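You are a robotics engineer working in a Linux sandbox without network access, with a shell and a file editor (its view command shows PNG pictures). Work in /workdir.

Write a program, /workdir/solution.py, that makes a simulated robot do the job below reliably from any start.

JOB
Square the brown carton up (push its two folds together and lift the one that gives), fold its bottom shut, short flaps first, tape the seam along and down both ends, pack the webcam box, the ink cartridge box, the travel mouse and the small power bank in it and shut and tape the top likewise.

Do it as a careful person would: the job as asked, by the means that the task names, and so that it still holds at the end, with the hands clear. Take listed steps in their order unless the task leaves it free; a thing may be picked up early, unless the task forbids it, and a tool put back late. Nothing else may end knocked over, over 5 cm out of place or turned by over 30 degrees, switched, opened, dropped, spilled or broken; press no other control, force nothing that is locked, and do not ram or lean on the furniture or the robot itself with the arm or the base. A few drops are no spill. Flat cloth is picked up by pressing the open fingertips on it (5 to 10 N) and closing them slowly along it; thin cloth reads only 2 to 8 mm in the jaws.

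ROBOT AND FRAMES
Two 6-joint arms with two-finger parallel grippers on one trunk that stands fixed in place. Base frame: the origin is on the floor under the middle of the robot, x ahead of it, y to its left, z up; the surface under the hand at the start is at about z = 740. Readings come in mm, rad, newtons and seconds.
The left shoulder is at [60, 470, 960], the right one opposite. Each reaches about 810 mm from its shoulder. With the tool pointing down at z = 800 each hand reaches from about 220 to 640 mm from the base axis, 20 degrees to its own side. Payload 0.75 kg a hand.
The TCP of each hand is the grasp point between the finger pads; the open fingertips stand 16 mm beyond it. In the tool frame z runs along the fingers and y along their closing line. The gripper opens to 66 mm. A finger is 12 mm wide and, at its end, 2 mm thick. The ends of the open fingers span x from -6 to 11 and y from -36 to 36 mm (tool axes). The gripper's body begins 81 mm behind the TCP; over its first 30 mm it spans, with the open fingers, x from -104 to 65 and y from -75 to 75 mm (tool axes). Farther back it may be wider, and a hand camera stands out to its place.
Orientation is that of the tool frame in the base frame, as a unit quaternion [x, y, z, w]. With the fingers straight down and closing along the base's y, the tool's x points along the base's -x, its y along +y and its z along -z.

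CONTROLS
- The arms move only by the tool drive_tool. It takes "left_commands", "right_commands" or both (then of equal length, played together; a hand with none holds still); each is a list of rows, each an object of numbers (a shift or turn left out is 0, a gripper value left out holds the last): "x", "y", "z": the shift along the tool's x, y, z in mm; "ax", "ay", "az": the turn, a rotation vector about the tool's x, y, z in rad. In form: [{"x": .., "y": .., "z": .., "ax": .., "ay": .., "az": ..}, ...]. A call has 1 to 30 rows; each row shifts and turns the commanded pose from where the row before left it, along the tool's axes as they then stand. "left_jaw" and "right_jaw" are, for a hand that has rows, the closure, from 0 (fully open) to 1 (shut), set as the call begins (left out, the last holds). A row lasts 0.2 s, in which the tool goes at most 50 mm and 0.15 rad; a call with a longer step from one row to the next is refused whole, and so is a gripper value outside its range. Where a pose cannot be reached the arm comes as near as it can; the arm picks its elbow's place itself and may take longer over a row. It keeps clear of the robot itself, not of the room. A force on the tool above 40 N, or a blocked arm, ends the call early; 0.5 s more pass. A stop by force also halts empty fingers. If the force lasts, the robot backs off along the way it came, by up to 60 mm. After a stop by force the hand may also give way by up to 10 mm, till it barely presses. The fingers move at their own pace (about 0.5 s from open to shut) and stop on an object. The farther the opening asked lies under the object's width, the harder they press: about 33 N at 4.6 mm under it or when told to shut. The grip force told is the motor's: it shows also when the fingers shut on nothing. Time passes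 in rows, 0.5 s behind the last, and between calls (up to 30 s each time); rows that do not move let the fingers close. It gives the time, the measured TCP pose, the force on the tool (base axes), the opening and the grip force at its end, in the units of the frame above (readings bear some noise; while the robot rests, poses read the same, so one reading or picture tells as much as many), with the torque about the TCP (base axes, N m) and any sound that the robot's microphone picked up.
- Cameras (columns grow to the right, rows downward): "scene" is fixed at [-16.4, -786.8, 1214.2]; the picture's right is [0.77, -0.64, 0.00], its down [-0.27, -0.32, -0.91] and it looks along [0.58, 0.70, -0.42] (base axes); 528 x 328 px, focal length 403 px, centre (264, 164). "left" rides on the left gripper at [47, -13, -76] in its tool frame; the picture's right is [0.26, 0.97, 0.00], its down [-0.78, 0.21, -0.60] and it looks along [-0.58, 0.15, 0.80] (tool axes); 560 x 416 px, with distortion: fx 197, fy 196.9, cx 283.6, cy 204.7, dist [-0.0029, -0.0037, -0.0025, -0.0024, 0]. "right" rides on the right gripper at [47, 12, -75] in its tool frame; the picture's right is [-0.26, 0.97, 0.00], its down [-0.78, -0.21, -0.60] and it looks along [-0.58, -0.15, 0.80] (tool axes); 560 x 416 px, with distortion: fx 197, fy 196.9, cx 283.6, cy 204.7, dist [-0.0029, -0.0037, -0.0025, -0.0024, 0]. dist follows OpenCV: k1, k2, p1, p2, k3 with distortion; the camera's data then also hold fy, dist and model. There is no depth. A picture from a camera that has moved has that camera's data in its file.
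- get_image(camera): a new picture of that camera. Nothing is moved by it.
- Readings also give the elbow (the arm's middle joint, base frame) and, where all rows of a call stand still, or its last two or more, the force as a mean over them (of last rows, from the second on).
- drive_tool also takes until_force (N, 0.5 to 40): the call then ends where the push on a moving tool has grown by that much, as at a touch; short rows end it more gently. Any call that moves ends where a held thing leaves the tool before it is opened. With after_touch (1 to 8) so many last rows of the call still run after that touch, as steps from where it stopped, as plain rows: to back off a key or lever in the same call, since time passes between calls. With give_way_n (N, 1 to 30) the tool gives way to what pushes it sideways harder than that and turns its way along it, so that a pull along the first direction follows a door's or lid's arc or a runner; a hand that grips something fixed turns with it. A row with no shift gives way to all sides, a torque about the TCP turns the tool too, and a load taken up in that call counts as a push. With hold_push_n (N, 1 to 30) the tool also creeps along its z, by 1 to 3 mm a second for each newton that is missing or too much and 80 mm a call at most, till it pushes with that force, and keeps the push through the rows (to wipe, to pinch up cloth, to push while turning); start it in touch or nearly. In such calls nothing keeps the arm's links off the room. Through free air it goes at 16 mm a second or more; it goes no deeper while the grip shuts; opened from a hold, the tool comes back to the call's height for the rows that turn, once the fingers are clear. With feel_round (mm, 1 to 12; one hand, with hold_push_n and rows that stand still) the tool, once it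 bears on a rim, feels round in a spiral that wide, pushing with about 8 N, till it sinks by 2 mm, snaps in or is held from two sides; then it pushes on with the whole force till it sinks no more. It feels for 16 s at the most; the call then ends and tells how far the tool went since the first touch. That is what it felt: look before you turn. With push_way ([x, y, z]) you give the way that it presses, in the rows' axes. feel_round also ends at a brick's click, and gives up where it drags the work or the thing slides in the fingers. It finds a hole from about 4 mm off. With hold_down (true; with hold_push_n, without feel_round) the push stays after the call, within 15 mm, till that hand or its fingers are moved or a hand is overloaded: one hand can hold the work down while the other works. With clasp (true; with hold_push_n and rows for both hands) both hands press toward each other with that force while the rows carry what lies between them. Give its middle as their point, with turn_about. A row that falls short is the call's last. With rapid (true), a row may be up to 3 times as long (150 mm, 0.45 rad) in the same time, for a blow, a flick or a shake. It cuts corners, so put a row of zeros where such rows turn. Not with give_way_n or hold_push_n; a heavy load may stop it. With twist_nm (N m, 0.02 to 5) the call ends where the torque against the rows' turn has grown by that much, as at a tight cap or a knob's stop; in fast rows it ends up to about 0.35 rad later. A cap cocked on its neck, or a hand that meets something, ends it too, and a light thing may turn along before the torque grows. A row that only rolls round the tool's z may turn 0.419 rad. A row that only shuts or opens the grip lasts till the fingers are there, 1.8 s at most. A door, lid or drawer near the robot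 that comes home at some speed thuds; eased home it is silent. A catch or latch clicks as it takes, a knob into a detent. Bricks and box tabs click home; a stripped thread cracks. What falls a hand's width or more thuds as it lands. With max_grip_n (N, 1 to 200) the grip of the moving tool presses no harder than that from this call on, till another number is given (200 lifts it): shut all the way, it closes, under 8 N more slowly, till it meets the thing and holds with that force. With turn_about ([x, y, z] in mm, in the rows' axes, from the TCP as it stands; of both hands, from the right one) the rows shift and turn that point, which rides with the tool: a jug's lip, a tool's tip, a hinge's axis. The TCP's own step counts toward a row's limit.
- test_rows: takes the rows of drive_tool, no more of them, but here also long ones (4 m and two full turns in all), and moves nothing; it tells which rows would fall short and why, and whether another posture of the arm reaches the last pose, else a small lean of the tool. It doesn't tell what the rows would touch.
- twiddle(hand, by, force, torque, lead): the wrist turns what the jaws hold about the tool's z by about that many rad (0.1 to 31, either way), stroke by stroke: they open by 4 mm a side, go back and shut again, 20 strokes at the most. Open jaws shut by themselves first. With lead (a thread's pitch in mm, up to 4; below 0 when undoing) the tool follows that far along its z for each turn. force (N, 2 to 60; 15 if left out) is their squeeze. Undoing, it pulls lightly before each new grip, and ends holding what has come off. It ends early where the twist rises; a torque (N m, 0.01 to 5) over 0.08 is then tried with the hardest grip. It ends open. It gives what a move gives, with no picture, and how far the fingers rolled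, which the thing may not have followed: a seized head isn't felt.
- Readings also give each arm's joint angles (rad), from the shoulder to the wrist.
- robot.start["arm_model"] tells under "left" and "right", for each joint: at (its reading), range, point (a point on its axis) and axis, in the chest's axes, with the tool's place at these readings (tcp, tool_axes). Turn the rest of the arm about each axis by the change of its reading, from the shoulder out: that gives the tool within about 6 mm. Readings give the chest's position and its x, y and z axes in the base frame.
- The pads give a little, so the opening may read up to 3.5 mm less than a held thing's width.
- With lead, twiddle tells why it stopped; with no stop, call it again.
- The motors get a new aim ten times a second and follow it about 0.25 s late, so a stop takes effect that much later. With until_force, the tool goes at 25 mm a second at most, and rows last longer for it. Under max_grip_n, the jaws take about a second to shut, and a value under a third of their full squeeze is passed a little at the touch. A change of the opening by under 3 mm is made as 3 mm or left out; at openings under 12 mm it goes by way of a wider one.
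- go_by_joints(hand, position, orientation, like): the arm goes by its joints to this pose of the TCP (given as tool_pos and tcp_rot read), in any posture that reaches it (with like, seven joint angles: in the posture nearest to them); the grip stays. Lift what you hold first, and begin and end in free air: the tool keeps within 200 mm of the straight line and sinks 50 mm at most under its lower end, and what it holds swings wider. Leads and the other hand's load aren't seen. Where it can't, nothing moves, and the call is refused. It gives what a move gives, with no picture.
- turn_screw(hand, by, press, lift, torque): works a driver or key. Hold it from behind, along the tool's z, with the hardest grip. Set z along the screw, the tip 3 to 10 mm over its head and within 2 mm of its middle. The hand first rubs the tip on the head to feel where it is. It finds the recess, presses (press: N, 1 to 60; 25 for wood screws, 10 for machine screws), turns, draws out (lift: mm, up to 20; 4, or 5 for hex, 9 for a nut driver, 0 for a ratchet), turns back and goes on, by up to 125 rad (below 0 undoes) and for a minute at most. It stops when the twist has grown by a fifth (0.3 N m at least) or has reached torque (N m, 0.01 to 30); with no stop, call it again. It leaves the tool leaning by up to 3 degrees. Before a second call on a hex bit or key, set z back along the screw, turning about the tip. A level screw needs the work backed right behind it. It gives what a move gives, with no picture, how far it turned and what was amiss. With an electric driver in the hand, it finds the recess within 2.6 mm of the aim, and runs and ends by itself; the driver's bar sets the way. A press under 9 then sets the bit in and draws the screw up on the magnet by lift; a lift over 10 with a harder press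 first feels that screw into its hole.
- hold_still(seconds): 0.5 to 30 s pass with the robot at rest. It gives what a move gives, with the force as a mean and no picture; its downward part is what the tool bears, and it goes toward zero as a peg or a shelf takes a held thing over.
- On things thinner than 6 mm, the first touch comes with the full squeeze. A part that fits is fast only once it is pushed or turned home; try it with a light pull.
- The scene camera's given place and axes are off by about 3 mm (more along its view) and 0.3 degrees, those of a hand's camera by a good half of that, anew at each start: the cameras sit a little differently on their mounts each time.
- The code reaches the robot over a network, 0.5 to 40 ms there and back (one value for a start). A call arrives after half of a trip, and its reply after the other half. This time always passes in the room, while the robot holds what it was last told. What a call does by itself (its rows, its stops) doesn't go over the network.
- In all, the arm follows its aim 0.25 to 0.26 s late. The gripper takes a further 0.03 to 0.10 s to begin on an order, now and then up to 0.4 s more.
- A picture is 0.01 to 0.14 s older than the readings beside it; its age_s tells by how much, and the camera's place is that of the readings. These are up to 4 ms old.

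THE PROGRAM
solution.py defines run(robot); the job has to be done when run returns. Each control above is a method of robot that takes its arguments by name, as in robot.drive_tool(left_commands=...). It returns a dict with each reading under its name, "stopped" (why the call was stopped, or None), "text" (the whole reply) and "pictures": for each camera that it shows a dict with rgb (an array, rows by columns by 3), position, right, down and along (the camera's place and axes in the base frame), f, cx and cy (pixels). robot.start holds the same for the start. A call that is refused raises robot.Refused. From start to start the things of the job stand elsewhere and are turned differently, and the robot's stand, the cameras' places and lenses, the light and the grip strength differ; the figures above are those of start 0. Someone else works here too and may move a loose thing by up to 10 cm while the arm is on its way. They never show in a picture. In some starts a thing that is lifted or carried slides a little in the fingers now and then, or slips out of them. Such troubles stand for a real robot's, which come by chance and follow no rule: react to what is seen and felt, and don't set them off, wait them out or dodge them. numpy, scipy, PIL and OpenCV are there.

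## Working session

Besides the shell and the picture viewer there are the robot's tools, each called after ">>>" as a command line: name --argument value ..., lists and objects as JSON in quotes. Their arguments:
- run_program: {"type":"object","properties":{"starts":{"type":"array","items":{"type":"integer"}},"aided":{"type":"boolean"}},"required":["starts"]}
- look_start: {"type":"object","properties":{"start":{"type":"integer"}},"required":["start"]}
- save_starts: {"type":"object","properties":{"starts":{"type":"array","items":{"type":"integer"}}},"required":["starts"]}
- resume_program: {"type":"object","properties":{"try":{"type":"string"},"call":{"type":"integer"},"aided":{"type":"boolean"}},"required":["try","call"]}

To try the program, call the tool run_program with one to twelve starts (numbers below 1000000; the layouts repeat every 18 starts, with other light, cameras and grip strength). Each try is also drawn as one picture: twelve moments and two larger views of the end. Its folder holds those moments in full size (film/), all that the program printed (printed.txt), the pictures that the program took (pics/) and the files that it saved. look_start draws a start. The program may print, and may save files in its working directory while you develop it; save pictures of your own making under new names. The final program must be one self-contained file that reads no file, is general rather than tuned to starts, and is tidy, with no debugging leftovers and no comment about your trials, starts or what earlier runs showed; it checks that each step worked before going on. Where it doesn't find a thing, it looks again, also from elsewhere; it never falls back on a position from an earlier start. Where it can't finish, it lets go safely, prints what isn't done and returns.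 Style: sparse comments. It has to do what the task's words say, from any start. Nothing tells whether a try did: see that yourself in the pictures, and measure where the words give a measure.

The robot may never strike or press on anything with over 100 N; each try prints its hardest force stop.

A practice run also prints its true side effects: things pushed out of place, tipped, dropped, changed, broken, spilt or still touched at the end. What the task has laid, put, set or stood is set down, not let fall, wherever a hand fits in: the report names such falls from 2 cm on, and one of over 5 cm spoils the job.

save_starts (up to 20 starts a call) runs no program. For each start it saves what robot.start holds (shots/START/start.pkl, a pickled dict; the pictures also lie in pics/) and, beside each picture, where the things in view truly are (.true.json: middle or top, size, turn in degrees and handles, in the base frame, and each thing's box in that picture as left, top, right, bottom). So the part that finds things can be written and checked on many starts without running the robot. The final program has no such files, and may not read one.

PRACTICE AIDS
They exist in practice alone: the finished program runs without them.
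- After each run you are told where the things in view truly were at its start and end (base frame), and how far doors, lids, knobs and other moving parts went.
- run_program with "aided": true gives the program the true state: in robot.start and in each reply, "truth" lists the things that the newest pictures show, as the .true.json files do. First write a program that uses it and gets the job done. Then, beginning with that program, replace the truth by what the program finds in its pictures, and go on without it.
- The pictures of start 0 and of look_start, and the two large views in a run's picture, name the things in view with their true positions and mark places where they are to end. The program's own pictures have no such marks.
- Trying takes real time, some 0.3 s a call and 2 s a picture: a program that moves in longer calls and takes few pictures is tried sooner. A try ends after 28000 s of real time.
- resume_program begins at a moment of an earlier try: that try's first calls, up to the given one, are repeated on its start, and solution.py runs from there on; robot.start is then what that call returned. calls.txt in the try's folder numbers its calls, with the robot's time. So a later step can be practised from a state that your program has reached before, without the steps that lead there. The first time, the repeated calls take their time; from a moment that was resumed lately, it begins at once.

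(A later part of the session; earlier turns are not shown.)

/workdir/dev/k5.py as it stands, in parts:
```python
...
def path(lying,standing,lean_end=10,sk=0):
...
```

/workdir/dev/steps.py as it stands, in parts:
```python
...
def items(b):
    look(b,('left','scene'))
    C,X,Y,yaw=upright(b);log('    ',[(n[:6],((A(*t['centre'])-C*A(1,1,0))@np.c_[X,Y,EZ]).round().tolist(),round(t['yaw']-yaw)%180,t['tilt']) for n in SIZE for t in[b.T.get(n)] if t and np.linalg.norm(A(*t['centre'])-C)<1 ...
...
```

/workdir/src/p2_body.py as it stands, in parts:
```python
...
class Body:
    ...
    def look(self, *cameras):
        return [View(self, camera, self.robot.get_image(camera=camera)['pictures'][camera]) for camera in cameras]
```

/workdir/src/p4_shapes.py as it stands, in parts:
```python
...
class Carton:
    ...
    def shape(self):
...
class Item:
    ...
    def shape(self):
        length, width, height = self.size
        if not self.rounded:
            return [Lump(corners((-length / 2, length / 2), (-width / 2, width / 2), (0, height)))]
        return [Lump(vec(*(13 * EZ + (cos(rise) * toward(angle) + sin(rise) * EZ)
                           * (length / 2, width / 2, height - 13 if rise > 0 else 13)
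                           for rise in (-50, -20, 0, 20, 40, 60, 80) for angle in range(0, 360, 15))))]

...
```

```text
start 114: the program ran to its end; ended at 1027 s after 704 calls; force stops 0; side effects: none; picture: runs/091_start114/film.png
truly, at the start (base frame, mm): brown carton middle [367.0, -114.0, 742.0], turned -70.0 degrees; webcam box middle [579.0, 77.0, 765.0], turned -1.0 degrees; brown carton inside top [325.0, -130.0, 818.0], turned -70.0 degrees; ink cartridge box middle [552.0, 168.0, 764.0], turned -17.0 degrees; travel mouse middle [376.0, 103.0, 756.0], turned -111.0 degrees; small power bank middle [312.0, 232.0, 751.0], turned 55.0 degrees; brown carton back wall middle [418.0, -255.0, 751.0], turned to 178.0 degrees (shut 90.0, open 0.0); brown carton back bottom flap middle [334.0, -286.0, 751.0], turned to 0.0 degrees (shut 90.0, open 0.0); brown carton back top flap middle [502.0, -225.0, 751.0], turned to 0.0 degrees (shut 90.0, open 0.0); brown carton right wall middle [430.0, -289.0, 744.0], turned to 2.0 degrees (shut 90.0, open 0.0); brown carton left wall middle [355.0, -81.0, 748.0], turned to 2.0 degrees (shut 90.0, open 0.0); brown carton right bottom flap middle [350.0, -317.0, 744.0], turned to -0.0 degrees (shut 90.0, open 0.0); brown carton front bottom flap middle [284.0, -145.0, 742.0], turned to 0.0 degrees (shut 90.0, open 0.0); brown carton front top flap middle [451.0, -84.0, 742.0], turned to 0.0 degrees (shut 90.0, open 0.0); brown carton left bottom flap middle [275.0, -110.0, 748.0], turned to 0.0 degrees (shut 90.0, open 0.0); brown carton left top flap middle [435.0, -53.0, 748.0], turned to 0.0 degrees (shut 90.0, open 0.0)
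truly, at the end (base frame, mm): brown carton middle [387.0, 16.0, 792.0], turned -26.0 degrees; blue tape gun middle [429.0, -469.0, 769.0], turned 10.0 degrees; brown carton left top flap middle [288.0, -20.0, 839.0], turned to 90.0 degrees (shut 90.0, open 0.0); brown carton left wall middle [253.0, -3.0, 792.0], turned to 89.4 degrees (shut 90.0, open 0.0); brown carton front top flap middle [370.0, -18.0, 843.0], turned to 90.3 degrees (shut 90.0, open 0.0); brown carton back top flap middle [337.0, -88.0, 843.0], turned to 90.3 degrees (shut 90.0, open 0.0); black power plug middle [467.0, -709.0, 746.0], turned -90.0 degrees; black power lead middle [372.0, -740.0, 743.0]; brown carton right top flap middle [419.0, -86.0, 839.0], turned to 90.0 degrees (shut 90.0, open 0.0); black power plug middle [467.0, -771.0, 746.0], turned -90.0 degrees; brown carton back wall middle [320.0, -122.0, 792.0], turned to 90.6 degrees (shut 90.0, open 0.0); brown carton back bottom flap middle [337.0, -88.0, 742.0], turned to 90.0 degrees (shut 90.0, open 0.0); yellow network plug middle [468.0, -839.0, 746.0], turned -90.0 degrees
truly, parts that move: brown carton back wall turns from 90 (shut) to 0 (open) degrees: 178 at the start, 45 to 178 on the way, 90.6 at the end; brown carton back bottom flap turns from 90 (shut) to 0 (open) degrees: 0 at the start, -11.1 to 90.4 on the way, 90 at the end; brown carton back top flap turns from 90 (shut) to 0 (open) degrees: 0 at the start, -12.5 to 90.4 on the way, 90.3 at the end; brown carton right wall turns from 90 (shut) to 0 (open) degrees: 2 at the start, 2 to 135 on the way, 89.4 at the end; brown carton left wall turns from 90 (shut) to 0 (open) degrees: 2 at the start, 2 to 135 on the way, 89.4 at the end; brown carton right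 bottom flap turns from 90 (shut) to 0 (open) degrees: -0 at the start, -0.1 to 150.8 on the way, 89.7 at the end; brown carton front bottom flap turns from 90 (shut) to 0 (open) degrees: 0 at the start, -4.5 to 90.4 on the way, 90 at the end; brown carton front top flap turns from 90 (shut) to 0 (open) degrees: 0 at the start, -0.7 to 90.5 on the way, 90.3 at the end
The job is done.

start 115: the program ran to its end; ended at 965 s after 671 calls; force stops 0; side effects: none; picture: runs/091_start115/film.png
truly, at the start (base frame, mm): brown carton middle [470.0, -44.0, 742.0], turned -96.0 degrees; webcam box middle [548.0, 160.0, 765.0], turned -37.0 degrees; brown carton inside top [425.0, -39.0, 818.0], turned -96.0 degrees; ink cartridge box middle [430.0, 163.0, 764.0], turned -134.0 degrees; travel mouse middle [310.0, 121.0, 756.0], turned -16.0 degrees; small power bank middle [394.0, 287.0, 751.0], turned 59.0 degrees; brown carton front bottom flap middle [381.0, -35.0, 742.0], turned to 0.0 degrees (shut 90.0, open 0.0); brown carton left bottom flap middle [389.0, 0.0, 748.0], turned to 0.0 degrees (shut 90.0, open 0.0); brown carton back bottom flap middle [366.0, -184.0, 751.0], turned to 0.0 degrees (shut 90.0, open 0.0); brown carton right bottom flap middle [366.0, -219.0, 744.0], turned to -0.0 degrees (shut 90.0, open 0.0); brown carton left wall middle [473.0, -9.0, 748.0], turned to 2.0 degrees (shut 90.0, open 0.0); brown carton back wall middle [454.0, -193.0, 751.0], turned to 178.0 degrees (shut 90.0, open 0.0); brown carton right wall middle [450.0, -228.0, 744.0], turned to 2.0 degrees (shut 90.0, open 0.0); brown carton left top flap middle [558.0, -18.0, 748.0], turned to 0.0 degrees (shut 90.0, open 0.0); brown carton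 front top flap middle [558.0, -53.0, 742.0], turned to 0.0 degrees (shut 90.0, open 0.0); brown carton back top flap middle [542.0, -203.0, 751.0], turned to 0.0 degrees (shut 90.0, open 0.0)
truly, at the end (base frame, mm): brown carton middle [402.0, 6.0, 792.0], turned -28.0 degrees; blue tape gun middle [531.0, -396.0, 769.0], turned -9.0 degrees; brown carton left top flap middle [304.0, -27.0, 839.0], turned to 90.0 degrees (shut 90.0, open 0.0); brown carton left wall middle [270.0, -10.0, 792.0], turned to 87.8 degrees (shut 90.0, open 0.0); brown carton front top flap middle [384.0, -28.0, 843.0], turned to 90.3 degrees (shut 90.0, open 0.0); brown carton back top flap middle [353.0, -98.0, 843.0], turned to 90.3 degrees (shut 90.0, open 0.0); black power plug middle [517.0, -659.0, 746.0], turned -90.0 degrees; brown carton right top flap middle [433.0, -99.0, 839.0], turned to 90.0 degrees (shut 90.0, open 0.0); black power lead middle [422.0, -690.0, 743.0]; brown carton right wall middle [467.0, -116.0, 792.0], turned to 87.8 degrees (shut 90.0, open 0.0); black power plug middle [517.0, -721.0, 746.0], turned -90.0 degrees; brown carton back wall middle [334.0, -132.0, 792.0], turned to 92.2 degrees (shut 90.0, open 0.0)
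truly, parts that move: brown carton front bottom flap turns from 90 (shut) to 0 (open) degrees: 0 at the start, -9 to 90.3 on the way, 90 at the end; brown carton left bottom flap turns from 90 (shut) to 0 (open) degrees: 0 at the start, 0 to 150.8 on the way, 89.7 at the end; brown carton back bottom flap turns from 90 (shut) to 0 (open) degrees: 0 at the start, -12.1 to 90.3 on the way, 90.1 at the end; brown carton right bottom flap turns from 90 (shut) to 0 (open) degrees: -0 at the start, -0 to 145.4 on the way, 89.7 at the end; brown carton left wall turns from 90 (shut) to 0 (open) degrees: 2 at the start, 2 to 135 on the way, 87.8 at the end; brown carton back wall turns from 90 (shut) to 0 (open) degrees: 178 at the start, 45 to 178 on the way, 92.2 at the end; brown carton right wall turns from 90 (shut) to 0 (open) degrees: 2 at the start, 2 to 135 on the way, 87.8 at the end; brown carton left top flap turns from 90 (shut) to 0 (open) degrees: 0 at the start, 0 to 147.2 on the way, 90 at the end
The job is done.

start 116: the program ran to its end; ended at 970 s after 656 calls; force stops 0; side effects: none; picture: runs/091_start116/film.png
truly, at the start (base frame, mm): brown carton middle [434.0, -68.0, 742.0], turned -61.0 degrees; webcam box middle [614.0, 366.0, 765.0], turned -97.0 degrees; brown carton inside top [395.0, -90.0, 818.0], turned -61.0 degrees; ink cartridge box middle [332.0, 173.0, 764.0], turned 7.0 degrees; travel mouse middle [474.0, 183.0, 756.0], turned -59.0 degrees; small power bank middle [583.0, 162.0, 751.0], turned -104.0 degrees; brown carton left bottom flap middle [343.0, -79.0, 748.0], turned to 0.0 degrees (shut 90.0, open 0.0); brown carton front bottom flap middle [356.0, -112.0, 742.0], turned to 0.0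 degrees (shut 90.0, open 0.0); brown carton left wall middle [417.0, -38.0, 748.0], turned to 2.0 degrees (shut 90.0, open 0.0); brown carton back bottom flap middle [429.0, -243.0, 751.0], turned to 0.0 degrees (shut 90.0, open 0.0); brown carton left top flap middle [491.0, 4.0, 748.0], turned to 0.0 degrees (shut 90.0, open 0.0); brown carton back wall middle [507.0, -199.0, 751.0], turned to 178.0 degrees (shut 90.0, open 0.0); brown carton front top flap middle [512.0, -25.0, 742.0], turned to 0.0 degrees (shut 90.0, open 0.0); brown carton right bottom flap middle [450.0, -271.0, 744.0], turned to -0.0 degrees (shut 90.0, open 0.0); brown carton right wall middle [524.0, -230.0, 744.0], turned to 2.0 degrees (shut 90.0, open 0.0); brown carton back top flap middle [584.0, -156.0, 751.0], turned to 0.0 degrees (shut 90.0, open 0.0)
truly, at the end (base frame, mm): brown carton middle [396.0, 17.0, 792.0], turned -28.0 degrees; blue tape gun middle [511.0, -466.0, 769.0], turned 13.0 degrees; brown carton left top flap middle [297.0, -16.0, 839.0], turned to 90.1 degrees (shut 90.0, open 0.0); black power plug middle [517.0, -659.0, 746.0], turned -90.0 degrees; brown carton left wall middle [263.0, 1.0, 792.0], turned to 88.7 degrees (shut 90.0, open 0.0); brown carton front top flap middle [378.0, -17.0, 843.0], turned to 90.3 degrees (shut 90.0, open 0.0); black power lead middle [422.0, -690.0, 743.0]; black power plug middle [517.0, -721.0, 746.0], turned -90.0 degrees; brown carton back top flap middle [345.0, -87.0, 843.0], turned to 90.3 degrees (shut 90.0, open 0.0); brown carton right top flap middle [426.0, -87.0, 839.0], turned to 90.0 degrees (shut 90.0, open 0.0); yellow network plug middle [518.0, -789.0, 746.0], turned -90.0 degrees; brown carton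 back wall middle [327.0, -120.0, 792.0], turned to 91.3 degrees (shut 90.0, open 0.0); yellow network lead middle [387.0, -820.0, 743.0]; yellow network plug middle [518.0, -851.0, 746.0], turned -90.0 degrees
truly, parts that move: brown carton left bottom flap turns from 90 (shut) to 0 (open) degrees: 0 at the start, 0 to 151.5 on the way, 89.7 at the end; brown carton front bottom flap turns from 90 (shut) to 0 (open) degrees: 0 at the start, -6 to 90.4 on the way, 90 at the end; brown carton left wall turns from 90 (shut) to 0 (open) degrees: 2 at the start, 2 to 135 on the way, 88.7 at the end; brown carton back bottom flap turns from 90 (shut) to 0 (open) degrees: 0 at the start, -11.3 to 90.4 on the way, 90 at the end; brown carton left top flap turns from 90 (shut) to 0 (open) degrees: 0 at the start, 0 to 150.7 on the way, 90.1 at the end; brown carton back wall turns from 90 (shut) to 0 (open) degrees: 178 at the start, 45 to 178 on the way, 91.3 at the end; brown carton front top flap turns from 90 (shut) to 0 (open) degrees: 0 at the start, 0 to 90.4 on the way, 90.3 at the end; brown carton right bottom flap turns from 90 (shut) to 0 (open) degrees: -0 at the start, -0 to 152.3 on the way, 89.7 at the end
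The job is done.

start 117: the program ran to its end; ended at 1071 s after 736 calls; force stops 0; side effects: none; picture: runs/091_start117/film.png
truly, at the start (base frame, mm): brown carton middle [445.0, -115.0, 742.0], turned -84.0 degrees; webcam box middle [624.0, 112.0, 765.0], turned 43.0 degrees; brown carton inside top [401.0, -119.0, 818.0], turned -84.0 degrees; ink cartridge box middle [500.0, 212.0, 764.0], turned -132.0 degrees; travel mouse middle [437.0, 47.0, 756.0], turned -103.0 degrees; small power bank middle [329.0, 204.0, 751.0], turned 124.0 degrees; brown carton left bottom flap middle [357.0, -89.0, 748.0], turned to 0.0 degrees (shut 90.0, open 0.0); brown carton front bottom flap middle [357.0, -124.0, 742.0], turned to 0.0 degrees (shut 90.0, open 0.0); brown carton left wall middle [442.0, -80.0, 748.0], turned to 2.0 degrees (shut 90.0, open 0.0); brown carton back bottom flap middle [373.0, -273.0, 751.0], turned to 0.0 degrees (shut 90.0, open 0.0); brown carton left top flap middle [526.0, -71.0, 748.0], turned to 0.0 degrees (shut 90.0, open 0.0); brown carton back wall middle [461.0, -264.0, 751.0], turned to 178.0 degrees (shut 90.0, open 0.0); folded red t-shirt middle [470.0, 570.0, 771.0], turned -89.0 degrees; folded cream t-shirt middle [473.0, 574.0, 750.0], turned -91.0 degrees; brown carton front top flap middle [534.0, -105.0, 742.0], turned to 0.0 degrees (shut 90.0, open 0.0); brown carton back top flap middle [550.0, -254.0, 751.0], turned to 0.0 degrees (shut 90.0, open 0.0)
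truly, at the end (base frame, mm): brown carton middle [394.0, 8.0, 792.0], turned -30.0 degrees; blue tape gun middle [380.0, -493.0, 767.0], turned 103.0 degrees; folded red t-shirt middle [470.0, 570.0, 771.0], turned -89.0 degrees; folded cream t-shirt middle [473.0, 574.0, 750.0], turned -91.0 degrees; brown carton right top flap middle [421.0, -97.0, 839.0], turned to 90.0 degrees (shut 90.0, open 0.0); brown carton back top flap middle [341.0, -95.0, 843.0], turned to 90.2 degrees (shut 90.0, open 0.0); brown carton back wall middle [322.0, -128.0, 792.0], turned to 92.1 degrees (shut 90.0, open 0.0); brown carton right wall middle [455.0, -115.0, 792.0], turned to 87.9 degrees (shut 90.0, open 0.0)
truly, parts that move: brown carton left bottom flap turns from 90 (shut) to 0 (open) degrees: 0 at the start, 0 to 151.6 on the way, 89.7 at the end; brown carton front bottom flap turns from 90 (shut) to 0 (open) degrees: 0 at the start, -2.8 to 90.3 on the way, 90 at the end; brown carton left wall turns from 90 (shut) to 0 (open) degrees: 2 at the start, 2 to 135 on the way, 87.9 at the end; brown carton back bottom flap turns from 90 (shut) to 0 (open) degrees: 0 at the start, -13 to 90.3 on the way, 90.1 at the end; brown carton left top flap turns from 90 (shut) to 0 (open) degrees: 0 at the start, 0 to 145.7 on the way, 90 at the end; brown carton back wall turns from 90 (shut) to 0 (open) degrees: 178 at the start, 45 to 178 on the way, 92.1 at the end; brown carton front top flap turns from 90 (shut) to 0 (open) degrees: 0 at the start, -1.1 to 90.4 on the way, 90.3 at the end; brown carton back top flap turns from 90 (shut) to 0 (open) degrees: 0 at the start, -12.5 to 90.3 on the way, 90.2 at the end
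Setback: stopped in row 16 (right hand): the held thing left the tool; the commanded pose is now the measured one
Setback: a pose was out of reach
Setback: a pose was out of reach
Setback: a pose was out of reach
Setback: a pose was out of reach
Setback: a pose was out of reach
Setback: a pose was out of reach
Setback: a pose was out of reach
Setback: no further try is left
Not done: putting the tape gun back

start 118: the program ran to its end; ended at 961 s after 654 calls; force stops 0; side effects: none; picture: runs/091_start118/film.png
truly, at the start (base frame, mm): brown carton middle [395.0, -124.0, 742.0], turned -119.0 degrees; webcam box middle [564.0, 194.0, 765.0], turned -143.0 degrees; brown carton inside top [356.0, -102.0, 818.0], turned -119.0 degrees; ink cartridge box middle [433.0, 246.0, 764.0], turned -122.0 degrees; travel mouse middle [336.0, 131.0, 756.0], turned -59.0 degrees; small power bank middle [535.0, 56.0, 751.0], turned -89.0 degrees; brown carton front bottom flap middle [317.0, -81.0, 742.0], turned to 0.0 degrees (shut 90.0, open 0.0); brown carton left bottom flap middle [337.0, -52.0, 748.0], turned to 0.0 degrees (shut 90.0, open 0.0); brown carton left wall middle [412.0, -93.0, 748.0], turned to 2.0 degrees (shut 90.0, open 0.0); brown carton back bottom flap middle [244.0, -212.0, 751.0], turned to 0.0 degrees (shut 90.0, open 0.0); brown carton back wall middle [322.0, -255.0, 751.0], turned to 178.0 degrees (shut 90.0, open 0.0); brown carton right bottom flap middle [231.0, -244.0, 744.0], turned to -0.0 degrees (shut 90.0, open 0.0); brown carton left top flap middle [486.0, -134.0, 748.0], turned to 0.0 degrees (shut 90.0, open 0.0); brown carton front top flap middle [472.0, -167.0, 742.0], turned to 0.0 degrees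 (shut 90.0, open 0.0); brown carton back top flap middle [400.0, -298.0, 751.0], turned to 0.0 degrees (shut 90.0, open 0.0)
truly, at the end (base frame, mm): brown carton middle [391.0, 10.0, 792.0], turned -28.0 degrees; blue tape gun middle [518.0, -516.0, 769.0], turned 19.0 degrees; brown carton left top flap middle [293.0, -23.0, 839.0], turned to 90.0 degrees (shut 90.0, open 0.0); black power plug middle [467.0, -709.0, 746.0], turned -90.0 degrees; brown carton front top flap middle [373.0, -24.0, 843.0], turned to 90.3 degrees (shut 90.0, open 0.0); brown carton left wall middle [259.0, -7.0, 792.0], turned to 87.7 degrees (shut 90.0, open 0.0); brown carton back top flap middle [342.0, -95.0, 843.0], turned to 90.3 degrees (shut 90.0, open 0.0); black power plug middle [467.0, -771.0, 746.0], turned -90.0 degrees; black power lead middle [373.0, -740.0, 743.0]; brown carton front bottom flap middle [373.0, -24.0, 742.0], turned to 90.0 degrees (shut 90.0, open 0.0); yellow network plug middle [469.0, -839.0, 746.0], turned -90.0 degrees; brown carton back wall middle [324.0, -128.0, 792.0], turned to 92.3 degrees (shut 90.0, open 0.0)
truly, parts that move: brown carton front bottom flap turns from 90 (shut) to 0 (open) degrees: 0 at the start, -3.1 to 90.4 on the way, 90 at the end; brown carton left bottom flap turns from 90 (shut) to 0 (open) degrees: 0 at the start, 0 to 150.1 on the way, 89.7 at the end; brown carton left wall turns from 90 (shut) to 0 (open) degrees: 2 at the start, 2 to 135 on the way, 87.7 at the end; brown carton back bottom flap turns from 90 (shut) to 0 (open) degrees: 0 at the start, -11.6 to 90.4 on the way, 90.1 at the end; brown carton back wall turns from 90 (shut) to 0 (open) degrees: 178 at the start, 45 to 178 on the way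, 92.3 at the end; brown carton right bottom flap turns from 90 (shut) to 0 (open) degrees: -0 at the start, -0 to 152.6 on the way, 89.7 at the end; brown carton left top flap turns from 90 (shut) to 0 (open) degrees: 0 at the start, 0 to 148 on the way, 90 at the end; brown carton front top flap turns from 90 (shut) to 0 (open) degrees: 0 at the start, -0.9 to 90.3 on the way, 90.3 at the end
The job is done.

start 119: the program ran to its end; ended at 463 s after 264 calls; force stops 6, the hardest at 40 N; side effects: none; picture: runs/091_start119/film.png
truly, at the start (base frame, mm): brown carton middle [408.0, -230.0, 742.0], turned -118.0 degrees; webcam box middle [513.0, 82.0, 765.0], turned 99.0 degrees; brown carton inside top [369.0, -209.0, 818.0], turned -118.0 degrees; ink cartridge box middle [487.0, -62.0, 764.0], turned -168.0 degrees; travel mouse middle [402.0, 33.0, 756.0], turned -136.0 degrees; small power bank middle [303.0, 89.0, 751.0], turned 99.0 degrees; brown carton back wall middle [338.0, -362.0, 751.0], turned to 178.0 degrees (shut 90.0, open 0.0); brown carton back bottom flap middle [259.0, -321.0, 751.0], turned to 0.0 degrees (shut 90.0, open 0.0); brown carton right bottom flap middle [246.0, -354.0, 744.0], turned to -0.0 degrees (shut 90.0, open 0.0); brown carton back top flap middle [416.0, -404.0, 751.0], turned to 0.0 degrees (shut 90.0, open 0.0); brown carton front bottom flap middle [330.0, -188.0, 742.0], turned to 0.0 degrees (shut 90.0, open 0.0); brown carton left wall middle [424.0, -199.0, 748.0], turned to 2.0 degrees (shut 90.0, open 0.0); brown carton left bottom flap middle [349.0, -159.0, 748.0], turned to 0.0 degrees (shut 90.0, open 0.0); brown carton front top flap middle [487.0, -272.0, 742.0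], turned to 0.0 degrees (shut 90.0, open 0.0); brown carton left top flap middle [500.0, -239.0, 748.0], turned to 0.0 degrees (shut 90.0, open 0.0); blue tape gun middle [439.0, -557.0, 769.0], turned -4.0 degrees
truly, at the end (base frame, mm): brown carton middle [384.0, 4.0, 742.0], turned -93.0 degrees; webcam box middle [529.0, 299.0, 765.0], turned 90.0 degrees; brown carton inside top [339.0, 6.0, 818.0], turned -93.0 degrees; ink cartridge box middle [593.0, 187.0, 764.0], turned 179.0 degrees; travel mouse middle [338.0, 299.0, 756.0], turned -1.0 degrees; small power bank middle [432.0, 298.0, 751.0], turned -90.0 degrees; folded red t-shirt middle [420.0, 520.0, 771.0], turned -89.0 degrees; blue tape gun middle [439.0, -557.0, 769.0], turned -4.0 degrees; folded cream t-shirt middle [423.0, 524.0, 750.0], turned -91.0 degrees; brown carton right top flap middle [459.0, -186.0, 744.0], turned to 0.1 degrees (shut 90.0, open 0.0); brown carton right wall middle [374.0, -181.0, 744.0], turned to 2.0 degrees (shut 90.0, open 0.0); brown carton back wall middle [376.0, -146.0, 751.0], turned to 178.0 degrees (shut 90.0, open 0.0); brown carton back top flap middle [464.0, -151.0, 751.0], turned to 0.1 degrees (shut 90.0, open 0.0); brown carton right bottom flap middle [289.0, -177.0, 744.0], turned to 0.0 degrees (shut 90.0, open 0.0); brown carton back bottom flap middle [287.0, -141.0, 751.0], turned to 0.1 degrees (shut 90.0, open 0.0)
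truly, parts that move: brown carton back wall turns from 90 (shut) to 0 (open) degrees: 178 at the start, 178 to 178 on the way, 178 at the end; brown carton back bottom flap turns from 90 (shut) to 0 (open) degrees: 0 at the start, 0 to 0.1 on the way, 0.1 at the end; brown carton right bottom flap turns from 90 (shut) to 0 (open) degrees: -0 at the start, -0.1 to -0 on the way, 0 at the end; brown carton back top flap turns from 90 (shut) to 0 (open) degrees: 0 at the start, 0 to 0.1 on the way, 0.1 at the end; brown carton front bottom flap turns from 90 (shut) to 0 (open) degrees: 0 at the start, 0 to 0.1 on the way, 0.1 at the end; brown carton left wall turns from 90 (shut) to 0 (open) degrees: 2 at the start, 2 to 2 on the way, 2 at the end; brown carton left bottom flap turns from 90 (shut) to 0 (open) degrees: 0 at the start, 0 to 0 on the way, -0 at the end; brown carton front top flap turns from 90 (shut) to 0 (open) degrees: 0 at the start, 0 to 0.1 on the way, 0.1 at the end
Setback: stopped in row 6 (right hand): the force on the tool passed its limit at 40 N (the readings are from after the stop); the commanded pose is now the measured one
Setback: stopped in row 6 (right hand): the force on the tool passed its limit at 40 N (the readings are from after the stop); the commanded pose is now the measured one
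Setback: stopped in row 5 (right hand): the force on the tool passed its limit at 40 N (the readings are from after the stop); the commanded pose is now the measured one
Setback: stopped in row 5 (right hand): the force on the tool passed its limit at 40 N (the readings are from after the stop); the commanded pose is now the measured one
Setback: stopped in row 7 (right hand): the force on the tool passed its limit at 40 N (the readings are from after the stop); the commanded pose is now the measured one
Setback: stopped in row 5 (right hand): the force on the tool passed its limit at 40 N (the readings are from after the stop); the commanded pose is now the measured one
Setback: the walls have not risen
Setback: no further try is left
Not done: squaring the carton up, standing it bottom up, shutting and taping its bottom, laying it on its side, standing it on its bottom, packing it, shutting and taping its top, putting the tape gun back
```

```bash
cd /workdir; ls runs/091_start108; for d in runs/091*; do echo "$d: $(cat $d/printed.txt | cut -c1-110 | tr '\n' '|')"; done
```

```text
calls.txt
film
film.png
pics
printed.txt
solution.py
runs/091_start108: The job is done.|
runs/091_start109: Setback: stopped in row 5 (left hand): the force on the tool passed its limit at 47 N (the readings are from a|Setback: the small power bank could not be gripped|Setback: the small power bank is not seen in the carton|Setback: the small power bank is not seen in the carton|Setback: the small power bank is not seen in the carton|Setback: the small power bank could not be gripped|Setback: the small power bank is not seen in the carton|Setback: no further try is left|Not done: packing it, shutting and taping its top, putting the tape gun back|
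runs/091_start110: Setback: the tape does not take|Setback: the tape gun is not in the hand|Setback: stopped in row 2 (right hand): the force on the tool passed its limit at 43 N (the readings are from |Setback: the tape gun is not in the hand|Setback: stopped in row 2 (right hand): the force on the tool passed its limit at 43 N (the readings are from |Setback: the tape gun is not in the hand|Setback: stopped in row 2 (right hand): the force on the tool passed its limit at 40 N (the readings are from |Setback: no further try is left|Not done: shutting and taping its top, putting the tape gun back|
runs/091_start111: Setback: a flap is caught|Setback: the long flaps have not folded|The job is done.|
runs/091_start112: Setback: the carton is not as expected|Setback: the carton is not as expected|Setback: the carton is not as expected|Setback: the carton is not as expected|Setback: the carton is not as expected|Setback: the carton is not as expected|Setback: no further try is left|Not done: squaring the carton up, standing it bottom up, shutting and taping its bottom, laying it on its side|
runs/091_start113: The job is done.|
runs/091_start114: The job is done.|
runs/091_start115: The job is done.|
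runs/091_start116: The job is done.|
runs/091_start117: Setback: stopped in row 16 (right hand): the held thing left the tool; the commanded pose is now the measured |Setback: a pose was out of reach|Setback: a pose was out of reach|Setback: a pose was out of reach|Setback: a pose was out of reach|Setback: a pose was out of reach|Setback: a pose was out of reach|Setback: a pose was out of reach|Setback: no further try is left|Not done: putting the tape gun back|
runs/091_start118: The job is done.|
runs/091_start119: Setback: stopped in row 6 (right hand): the force on the tool passed its limit at 40 N (the readings are from |Setback: stopped in row 6 (right hand): the force on the tool passed its limit at 40 N (the readings are from |Setback: stopped in row 5 (right hand): the force on the tool passed its limit at 40 N (the readings are from |Setback: stopped in row 5 (right hand): the force on the tool passed its limit at 40 N (the readings are from |Setback: stopped in row 7 (right hand): the force on the tool passed its limit at 40 N (the readings are from |Setback: stopped in row 5 (right hand): the force on the tool passed its limit at 40 N (the readings are from |Setback: the walls have not risen|Setback: no further try is left|Not done: squaring the carton up, standing it bottom up, shutting and taping its bottom, laying it on its side|
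```

```bash
cd /workdir
for s in 109 110 112 117 119; do echo $s $(ls runs/091_start$s/pics/*.png | wc -l) $(ls runs/091_start$s/pics | head -1) $(ls runs/091_start$s/film | tr '\n' ' '); done; sed -n 95,192p runs/091_start112/calls.txt | awk '{printf "%s:%s:%s ", $1,$2,substr($4,1,1)}'; cat dev/off.py
```

```text
109 243 000_left.json 00_0s.png 01_114s.png 02_214s.png 03_373s.png 04_466s.png 05_536s.png 06_652s.png 07_773s.png 08_940s.png 09_1072s.png 10_1228s.png 11_1425s.png
110 311 000_left.json 00_0s.png 01_456s.png 02_835s.png 03_941s.png 04_1036s.png 05_1129s.png 06_1224s.png 07_1278s.png 08_1324s.png 09_1340s.png 10_1384s.png 11_1431s.png
112 68 000_left.json 00_0s.png 01_19s.png 02_61s.png 03_80s.png 04_105s.png 05_134s.png 06_167s.png 07_192s.png 08_217s.png 09_242s.png 10_268s.png 11_311s.png
117 189 000_left.json 00_0s.png 01_112s.png 02_248s.png 03_424s.png 04_518s.png 05_643s.png 06_784s.png 07_833s.png 08_876s.png 09_920s.png 10_980s.png 11_1071s.png
119 81 000_left.json 00_0s.png 01_19s.png 02_74s.png 03_96s.png 04_122s.png 05_159s.png 06_208s.png 07_245s.png 08_283s.png 09_344s.png 10_420s.png 11_463s.png
95:168.6:d 96:171.3:d 97:171.3:g 98:171.3:g 99:171.4:g 100:174.9:d 101:176.7:d 102:178.2:d 103:179.3:d 104:182.0:d 105:182.1:g 106:182.1:g 107:182.1:g 108:186.5:d 109:187.4:d 110:189.3:d 111:192.3:d 112:192.3:g 113:192.3:g 114:192.3:g 115:193.8:d 116:195.6:d 117:197.3:d 118:199.0:d 119:200.5:d 120:202.0:d 121:203.0:d 122:205.9:d 123:205.9:g 124:205.9:g 125:205.9:g 126:212.1:d 127:214.3:d 128:216.0:d 129:217.5:d 130:219.0:d 131:221.0:h 132:224.9:d 133:226.1:d 134:229.0:d 135:229.0:g 136:229.0:g 137:229.1:g 138:231.8:d 139:234.3:d 140:236.8:d 141:238.1:d 142:239.4:d 143:242.0:d 144:242.0:g 145:242.0:g 146:242.0:g 147:244.7:d 148:247.2:d 149:249.8:d 150:251.1:d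 151:252.4:d 152:254.9:d 153:254.9:g 154:254.9:g 155:255.0:g 156:257.7:d 157:260.2:d 158:262.8:d 159:264.1:d 160:265.4:d 161:267.9:d 162:267.9:g 163:268.0:g 164:268.0:g 165:270.7:d 166:273.2:d 167:275.8:d 168:277.1:d 169:278.4:d 170:280.9:d 171:281.0:g 172:281.0:g 173:281.0:g 174:283.7:d 175:286.3:d 176:288.8:d 177:290.1:d 178:291.4:d 179:293.9:d 180:294.0:g 181:294.0:g 182:294.0:g 183:296.8:d 184:299.3:d 185:301.8:d 186:303.1:d 187:304.4:d 188:305.6:d 189:306.9:d 190:308.2:d 191:309.5:d 192:310.9:d import glob,pickle,sys,time,os
for f in sorted(glob.glob('/workdir/src/p[0-9]*.py')): exec(compile(open(f).read(),f,'exec'))
exec(compile(open('/workdir/src/dev.py').read(),'dev.py','exec'))
log=print
class FakeRobot:
    def __init__(s,start): s.start=start
def mkbody(d):
    b=Body(FakeRobot(d['start']))
    for a,(o,m) in zip(b.arms.values(),d['cal']): a.offsets,a.mount=o,m
    b.scene_mount=d['cal'][2]
    return b
def mkview(b,s):
    b.reply=s['reply'];p=dict(s['pic']);p['rgb']=cv2.imdecode(p['rgb'],1) if 'rgb' in p else cv2.imread(s['file'])[...,::-1].copy();v=View(b,s['camera'],p);v.T=s['T'];v.n=s['n'];v.n0=s.get('n0');v.tag=s['tag'];return v
def load(run,lo=0,hi=9999,tag=None):
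    f=glob.glob('/workdir/runs/%s/data.pkl'%run)[0];d=loads(open(f,'rb').read());b=mkbody(d);b.dir=os.path.dirname(f);b.marks=d.get('marks');b.gains=d.get('gains',b.gains)
    F=sorted(glob.glob(b.dir+'/pics/*.png'),key=lambda f:int(os.path.basename(f).split('_')[0]))
    for s,f in zip(d['shots'][::-1],F[::-1]): s['file']=f
    return b,[mkview(b,s) for s in d['shots'] if lo<=s['n']<=hi and tag in(None,s['tag'])],d['T']
def tile(ims,cols,out='/workdir/v/a.png',scale=1):
    if scale!=1: ims=[cv2.resize(i,None,fx=scale,fy=scale,interpolation=cv2.INTER_AREA if scale<1 else cv2.INTER_CUBIC) for i in ims]
    h=max(i.shape[0] for i in ims); w=max(i.shape[1] for i in ims)
    M=np.zeros((h*((len(ims)+cols-1)//cols),w*min(cols,len(ims)),3),np.uint8)
    for k,i in enumerate(ims): M[k//cols*h:k//cols*h+i.shape[0],k%cols*w:k%cols*w+i.shape[1]]=i
    cv2.imwrite(out,M[...,::-1])
def line(im,v,P,col=(255,255,0),closed=True,S=1):
    p=v.project(np.asarray(P,float))
    if (p>-9000).all(): cv2.polylines(im,[(((p+.5)*S-.5)*16).round().astype(np.int32)],closed,col,1,cv2.LINE_AA,4)
def drawbox(im,v,t,col=(255,255,0),S=1):
    h=vec(*t['size'])/2;R=rot(EZ,t['yaw']);c=vec(*t['centre'])
    for z in(-1,1): line(im,v,c+vec((-1,-1,z),(1,-1,z),(1,1,z),(-1,1,z))*h@R.T,col,S=S)

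def overlay(v,lumps,pose,col=(255,255,0),im=None,screens=()):
    im=v.rgb.copy() if im is None else im
    for p in v.project(trace(v,lumps,pose,screens)[0]).round().astype(int): im[p[1],p[0]]=col
    return im
def label(im,t): im=im.copy();cv2.putText(im,str(t),(4,14),0,.5,(255,255,0),1,cv2.LINE_AA);return im
def marks(run,what):
    b,V,T=load(run)
    for m in b.marks:
        if m['what'] in what.split():
            W=[v for v in V if m['n0']<v.n<=m['n']]
            if W: yield b,m,W,W[-1].T
def true_item(T,item):
    t=T.get(item.name)
    return t and replace(item,pose=(vec(*t['centre'][:2],740),rot(EZ,t['yaw']+90*(t['size'][0]<t['size'][1]))))
```

View /workdir/runs/091_start112/film.png

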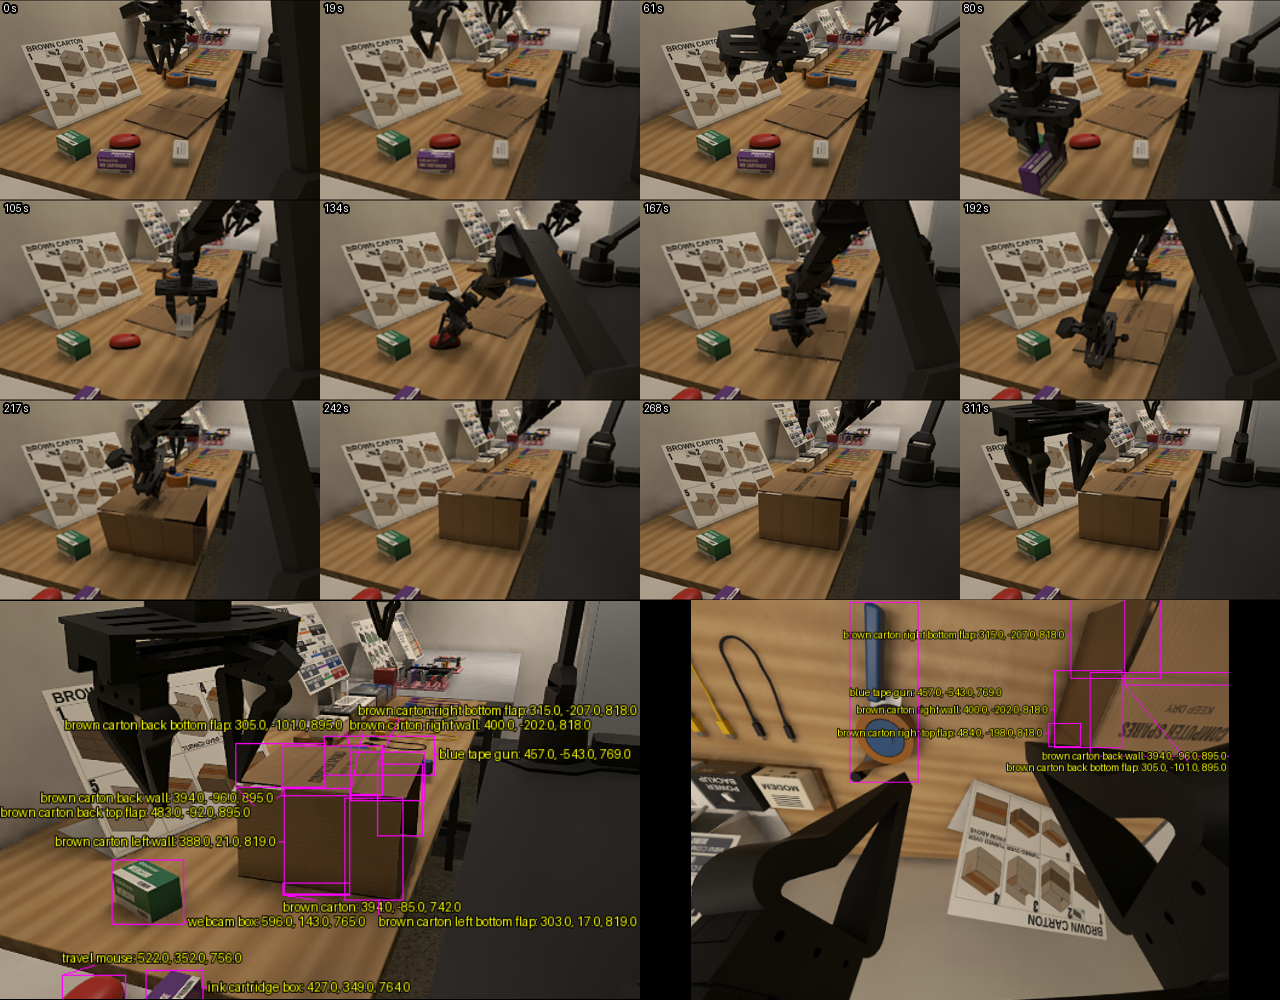

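View /workdir/runs/091_start109/film.png

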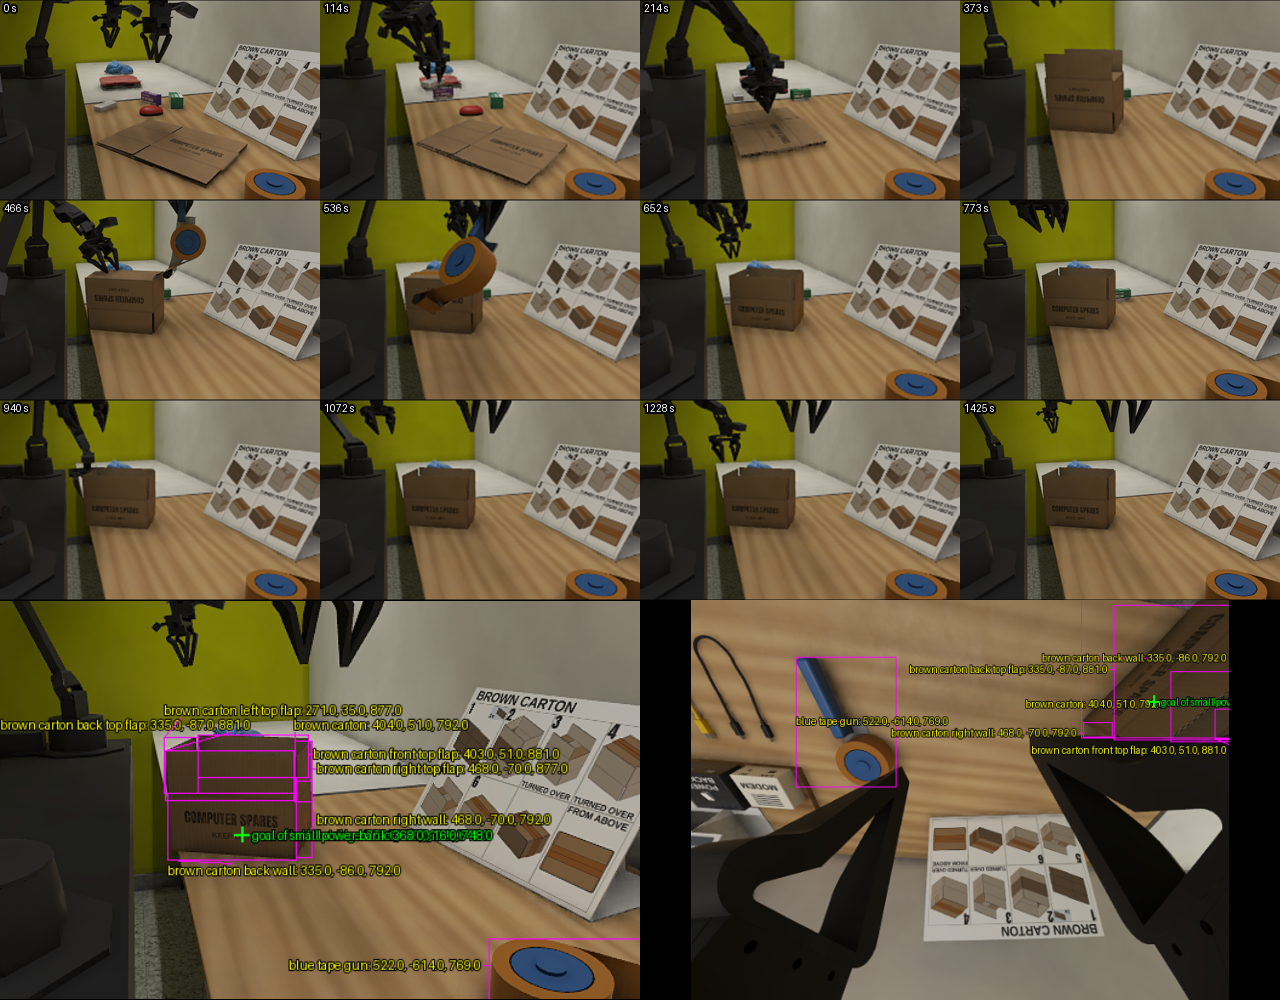

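```bash
cd /workdir && cat > dev/raw.py <<'EOF'
"raw.py RUN cols scale n|a-b[:camera] ...  (pictures by call number, from calls.txt)"
import sys,glob,os,cv2,numpy as np
d=glob.glob('/workdir/runs/'+sys.argv[1])[0];C=[l.split() for l in open(d+'/calls.txt')];G=[(int(c[0]),c[1]) for c in C if c[3]=='get_image']
F=sorted(glob.glob(d+'/pics/*.png'),key=lambda f:int(os.path.basename(f).split('_')[0]));M=dict(zip(G[::-1],F[::-1]));ims=[]
for a in sys.argv[4:]:
    r,_,cam=a.partition(':');lo,hi=int(r.split('-')[0]),int(r.split('-')[-1])
    for (n,t),f in sorted(M.items()):
        if lo<=n<=hi and cam in f:
            i=cv2.resize(cv2.imread(f),None,fx=float(sys.argv[3]),fy=float(sys.argv[3]),interpolation=cv2.INTER_AREA);cv2.putText(i,'%d %s'%(n,t),(4,14),0,.5,(0,255,255),1,cv2.LINE_AA);ims.append(i)
c=int(sys.argv[2]);h=max(i.shape[0] for i in ims);w=max(i.shape[1] for i in ims);O=np.zeros((h*((len(ims)+c-1)//c),w*c,3),np.uint8)
for k,i in enumerate(ims): O[k//c*h:k//c*h+i.shape[0],k%c*w:k%c*w+i.shape[1]]=i
cv2.imwrite('/workdir/v/a.png',O);print(len(ims))
EOF
awk '$4=="get_image" && $1>480{printf "%s:%s ", $1,$2}' runs/091_start109/calls.txt | cut -c1-900
```

```text
484:720.7 495:738.4 499:743.3 512:770.0 514:772.6 515:772.6 516:772.6 518:776.4 520:777.9 524:782.5 536:807.5 538:810.1 539:810.1 540:810.2 542:814.0 544:815.4 548:819.9 561:844.1 563:846.7 564:846.7 565:846.8 567:849.8 569:853.6 573:860.7 576:865.3 581:872.2 584:876.8 588:883.8 594:894.8 599:902.6 602:907.2 607:914.0 610:918.5 614:925.3 620:936.3 624:941.4 636:965.3 637:965.3 638:965.3 640:968.0 642:972.1 644:977.9 646:988.1 648:1005.4 655:1016.6 656:1016.6 657:1016.7 659:1019.3 661:1022.1 665:1029.4 668:1033.9 672:1039.8 675:1044.3 679:1051.2 685:1062.1 687:1066.2 689:1072.2 691:1082.5 693:1099.5 700:1110.7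 701:1110.7 702:1110.8 704:1113.5 706:1116.4 708:1120.5 710:1126.2 712:1136.3 714:1153.8 721:1165.0 722:1165.1 723:1165.1 725:1167.8 727:1170.5 731:1176.5 734:1181.1 738:1188.1 744:1199.0 748:1205.6 754:1216.7 758:1223.7 761:1228.2 766:1235.1 769:1239.9 773:1246.9 779:1257.9 783:1264
```

```bash
cd /workdir && python dev/raw.py 091_start109 4 0.58 542-624:left
```

```text
20
```

View /workdir/v/a.png

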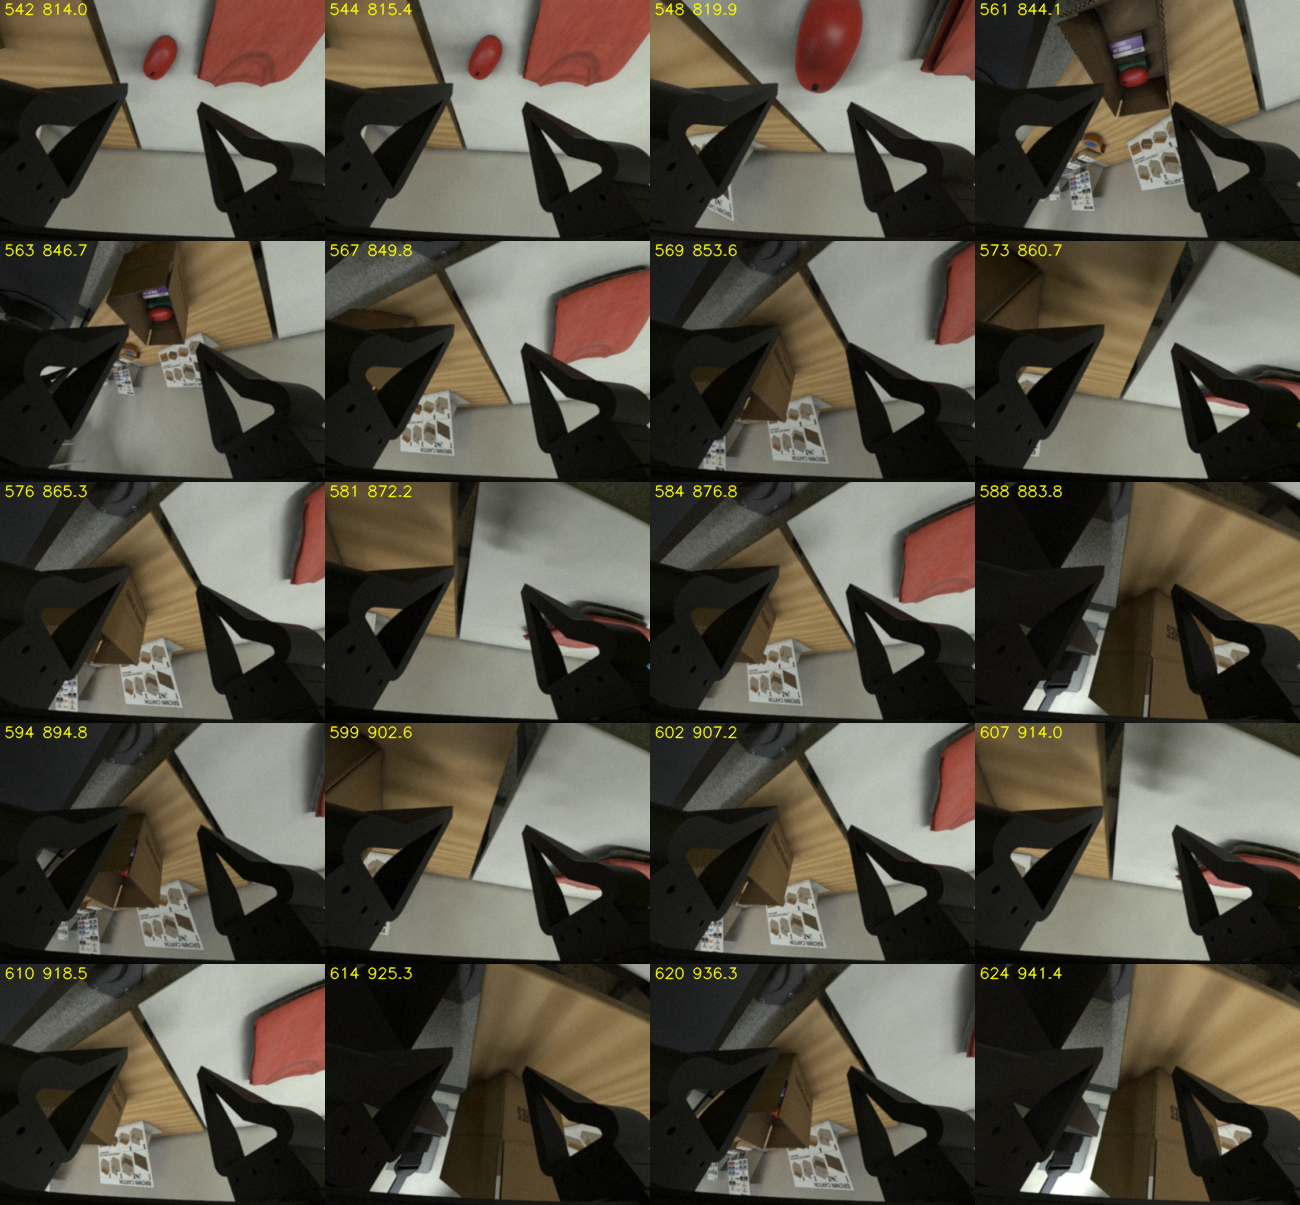

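```bash
cd /workdir && python dev/raw.py 091_start109 6 0.39 30-520:left
```

```text
61
```

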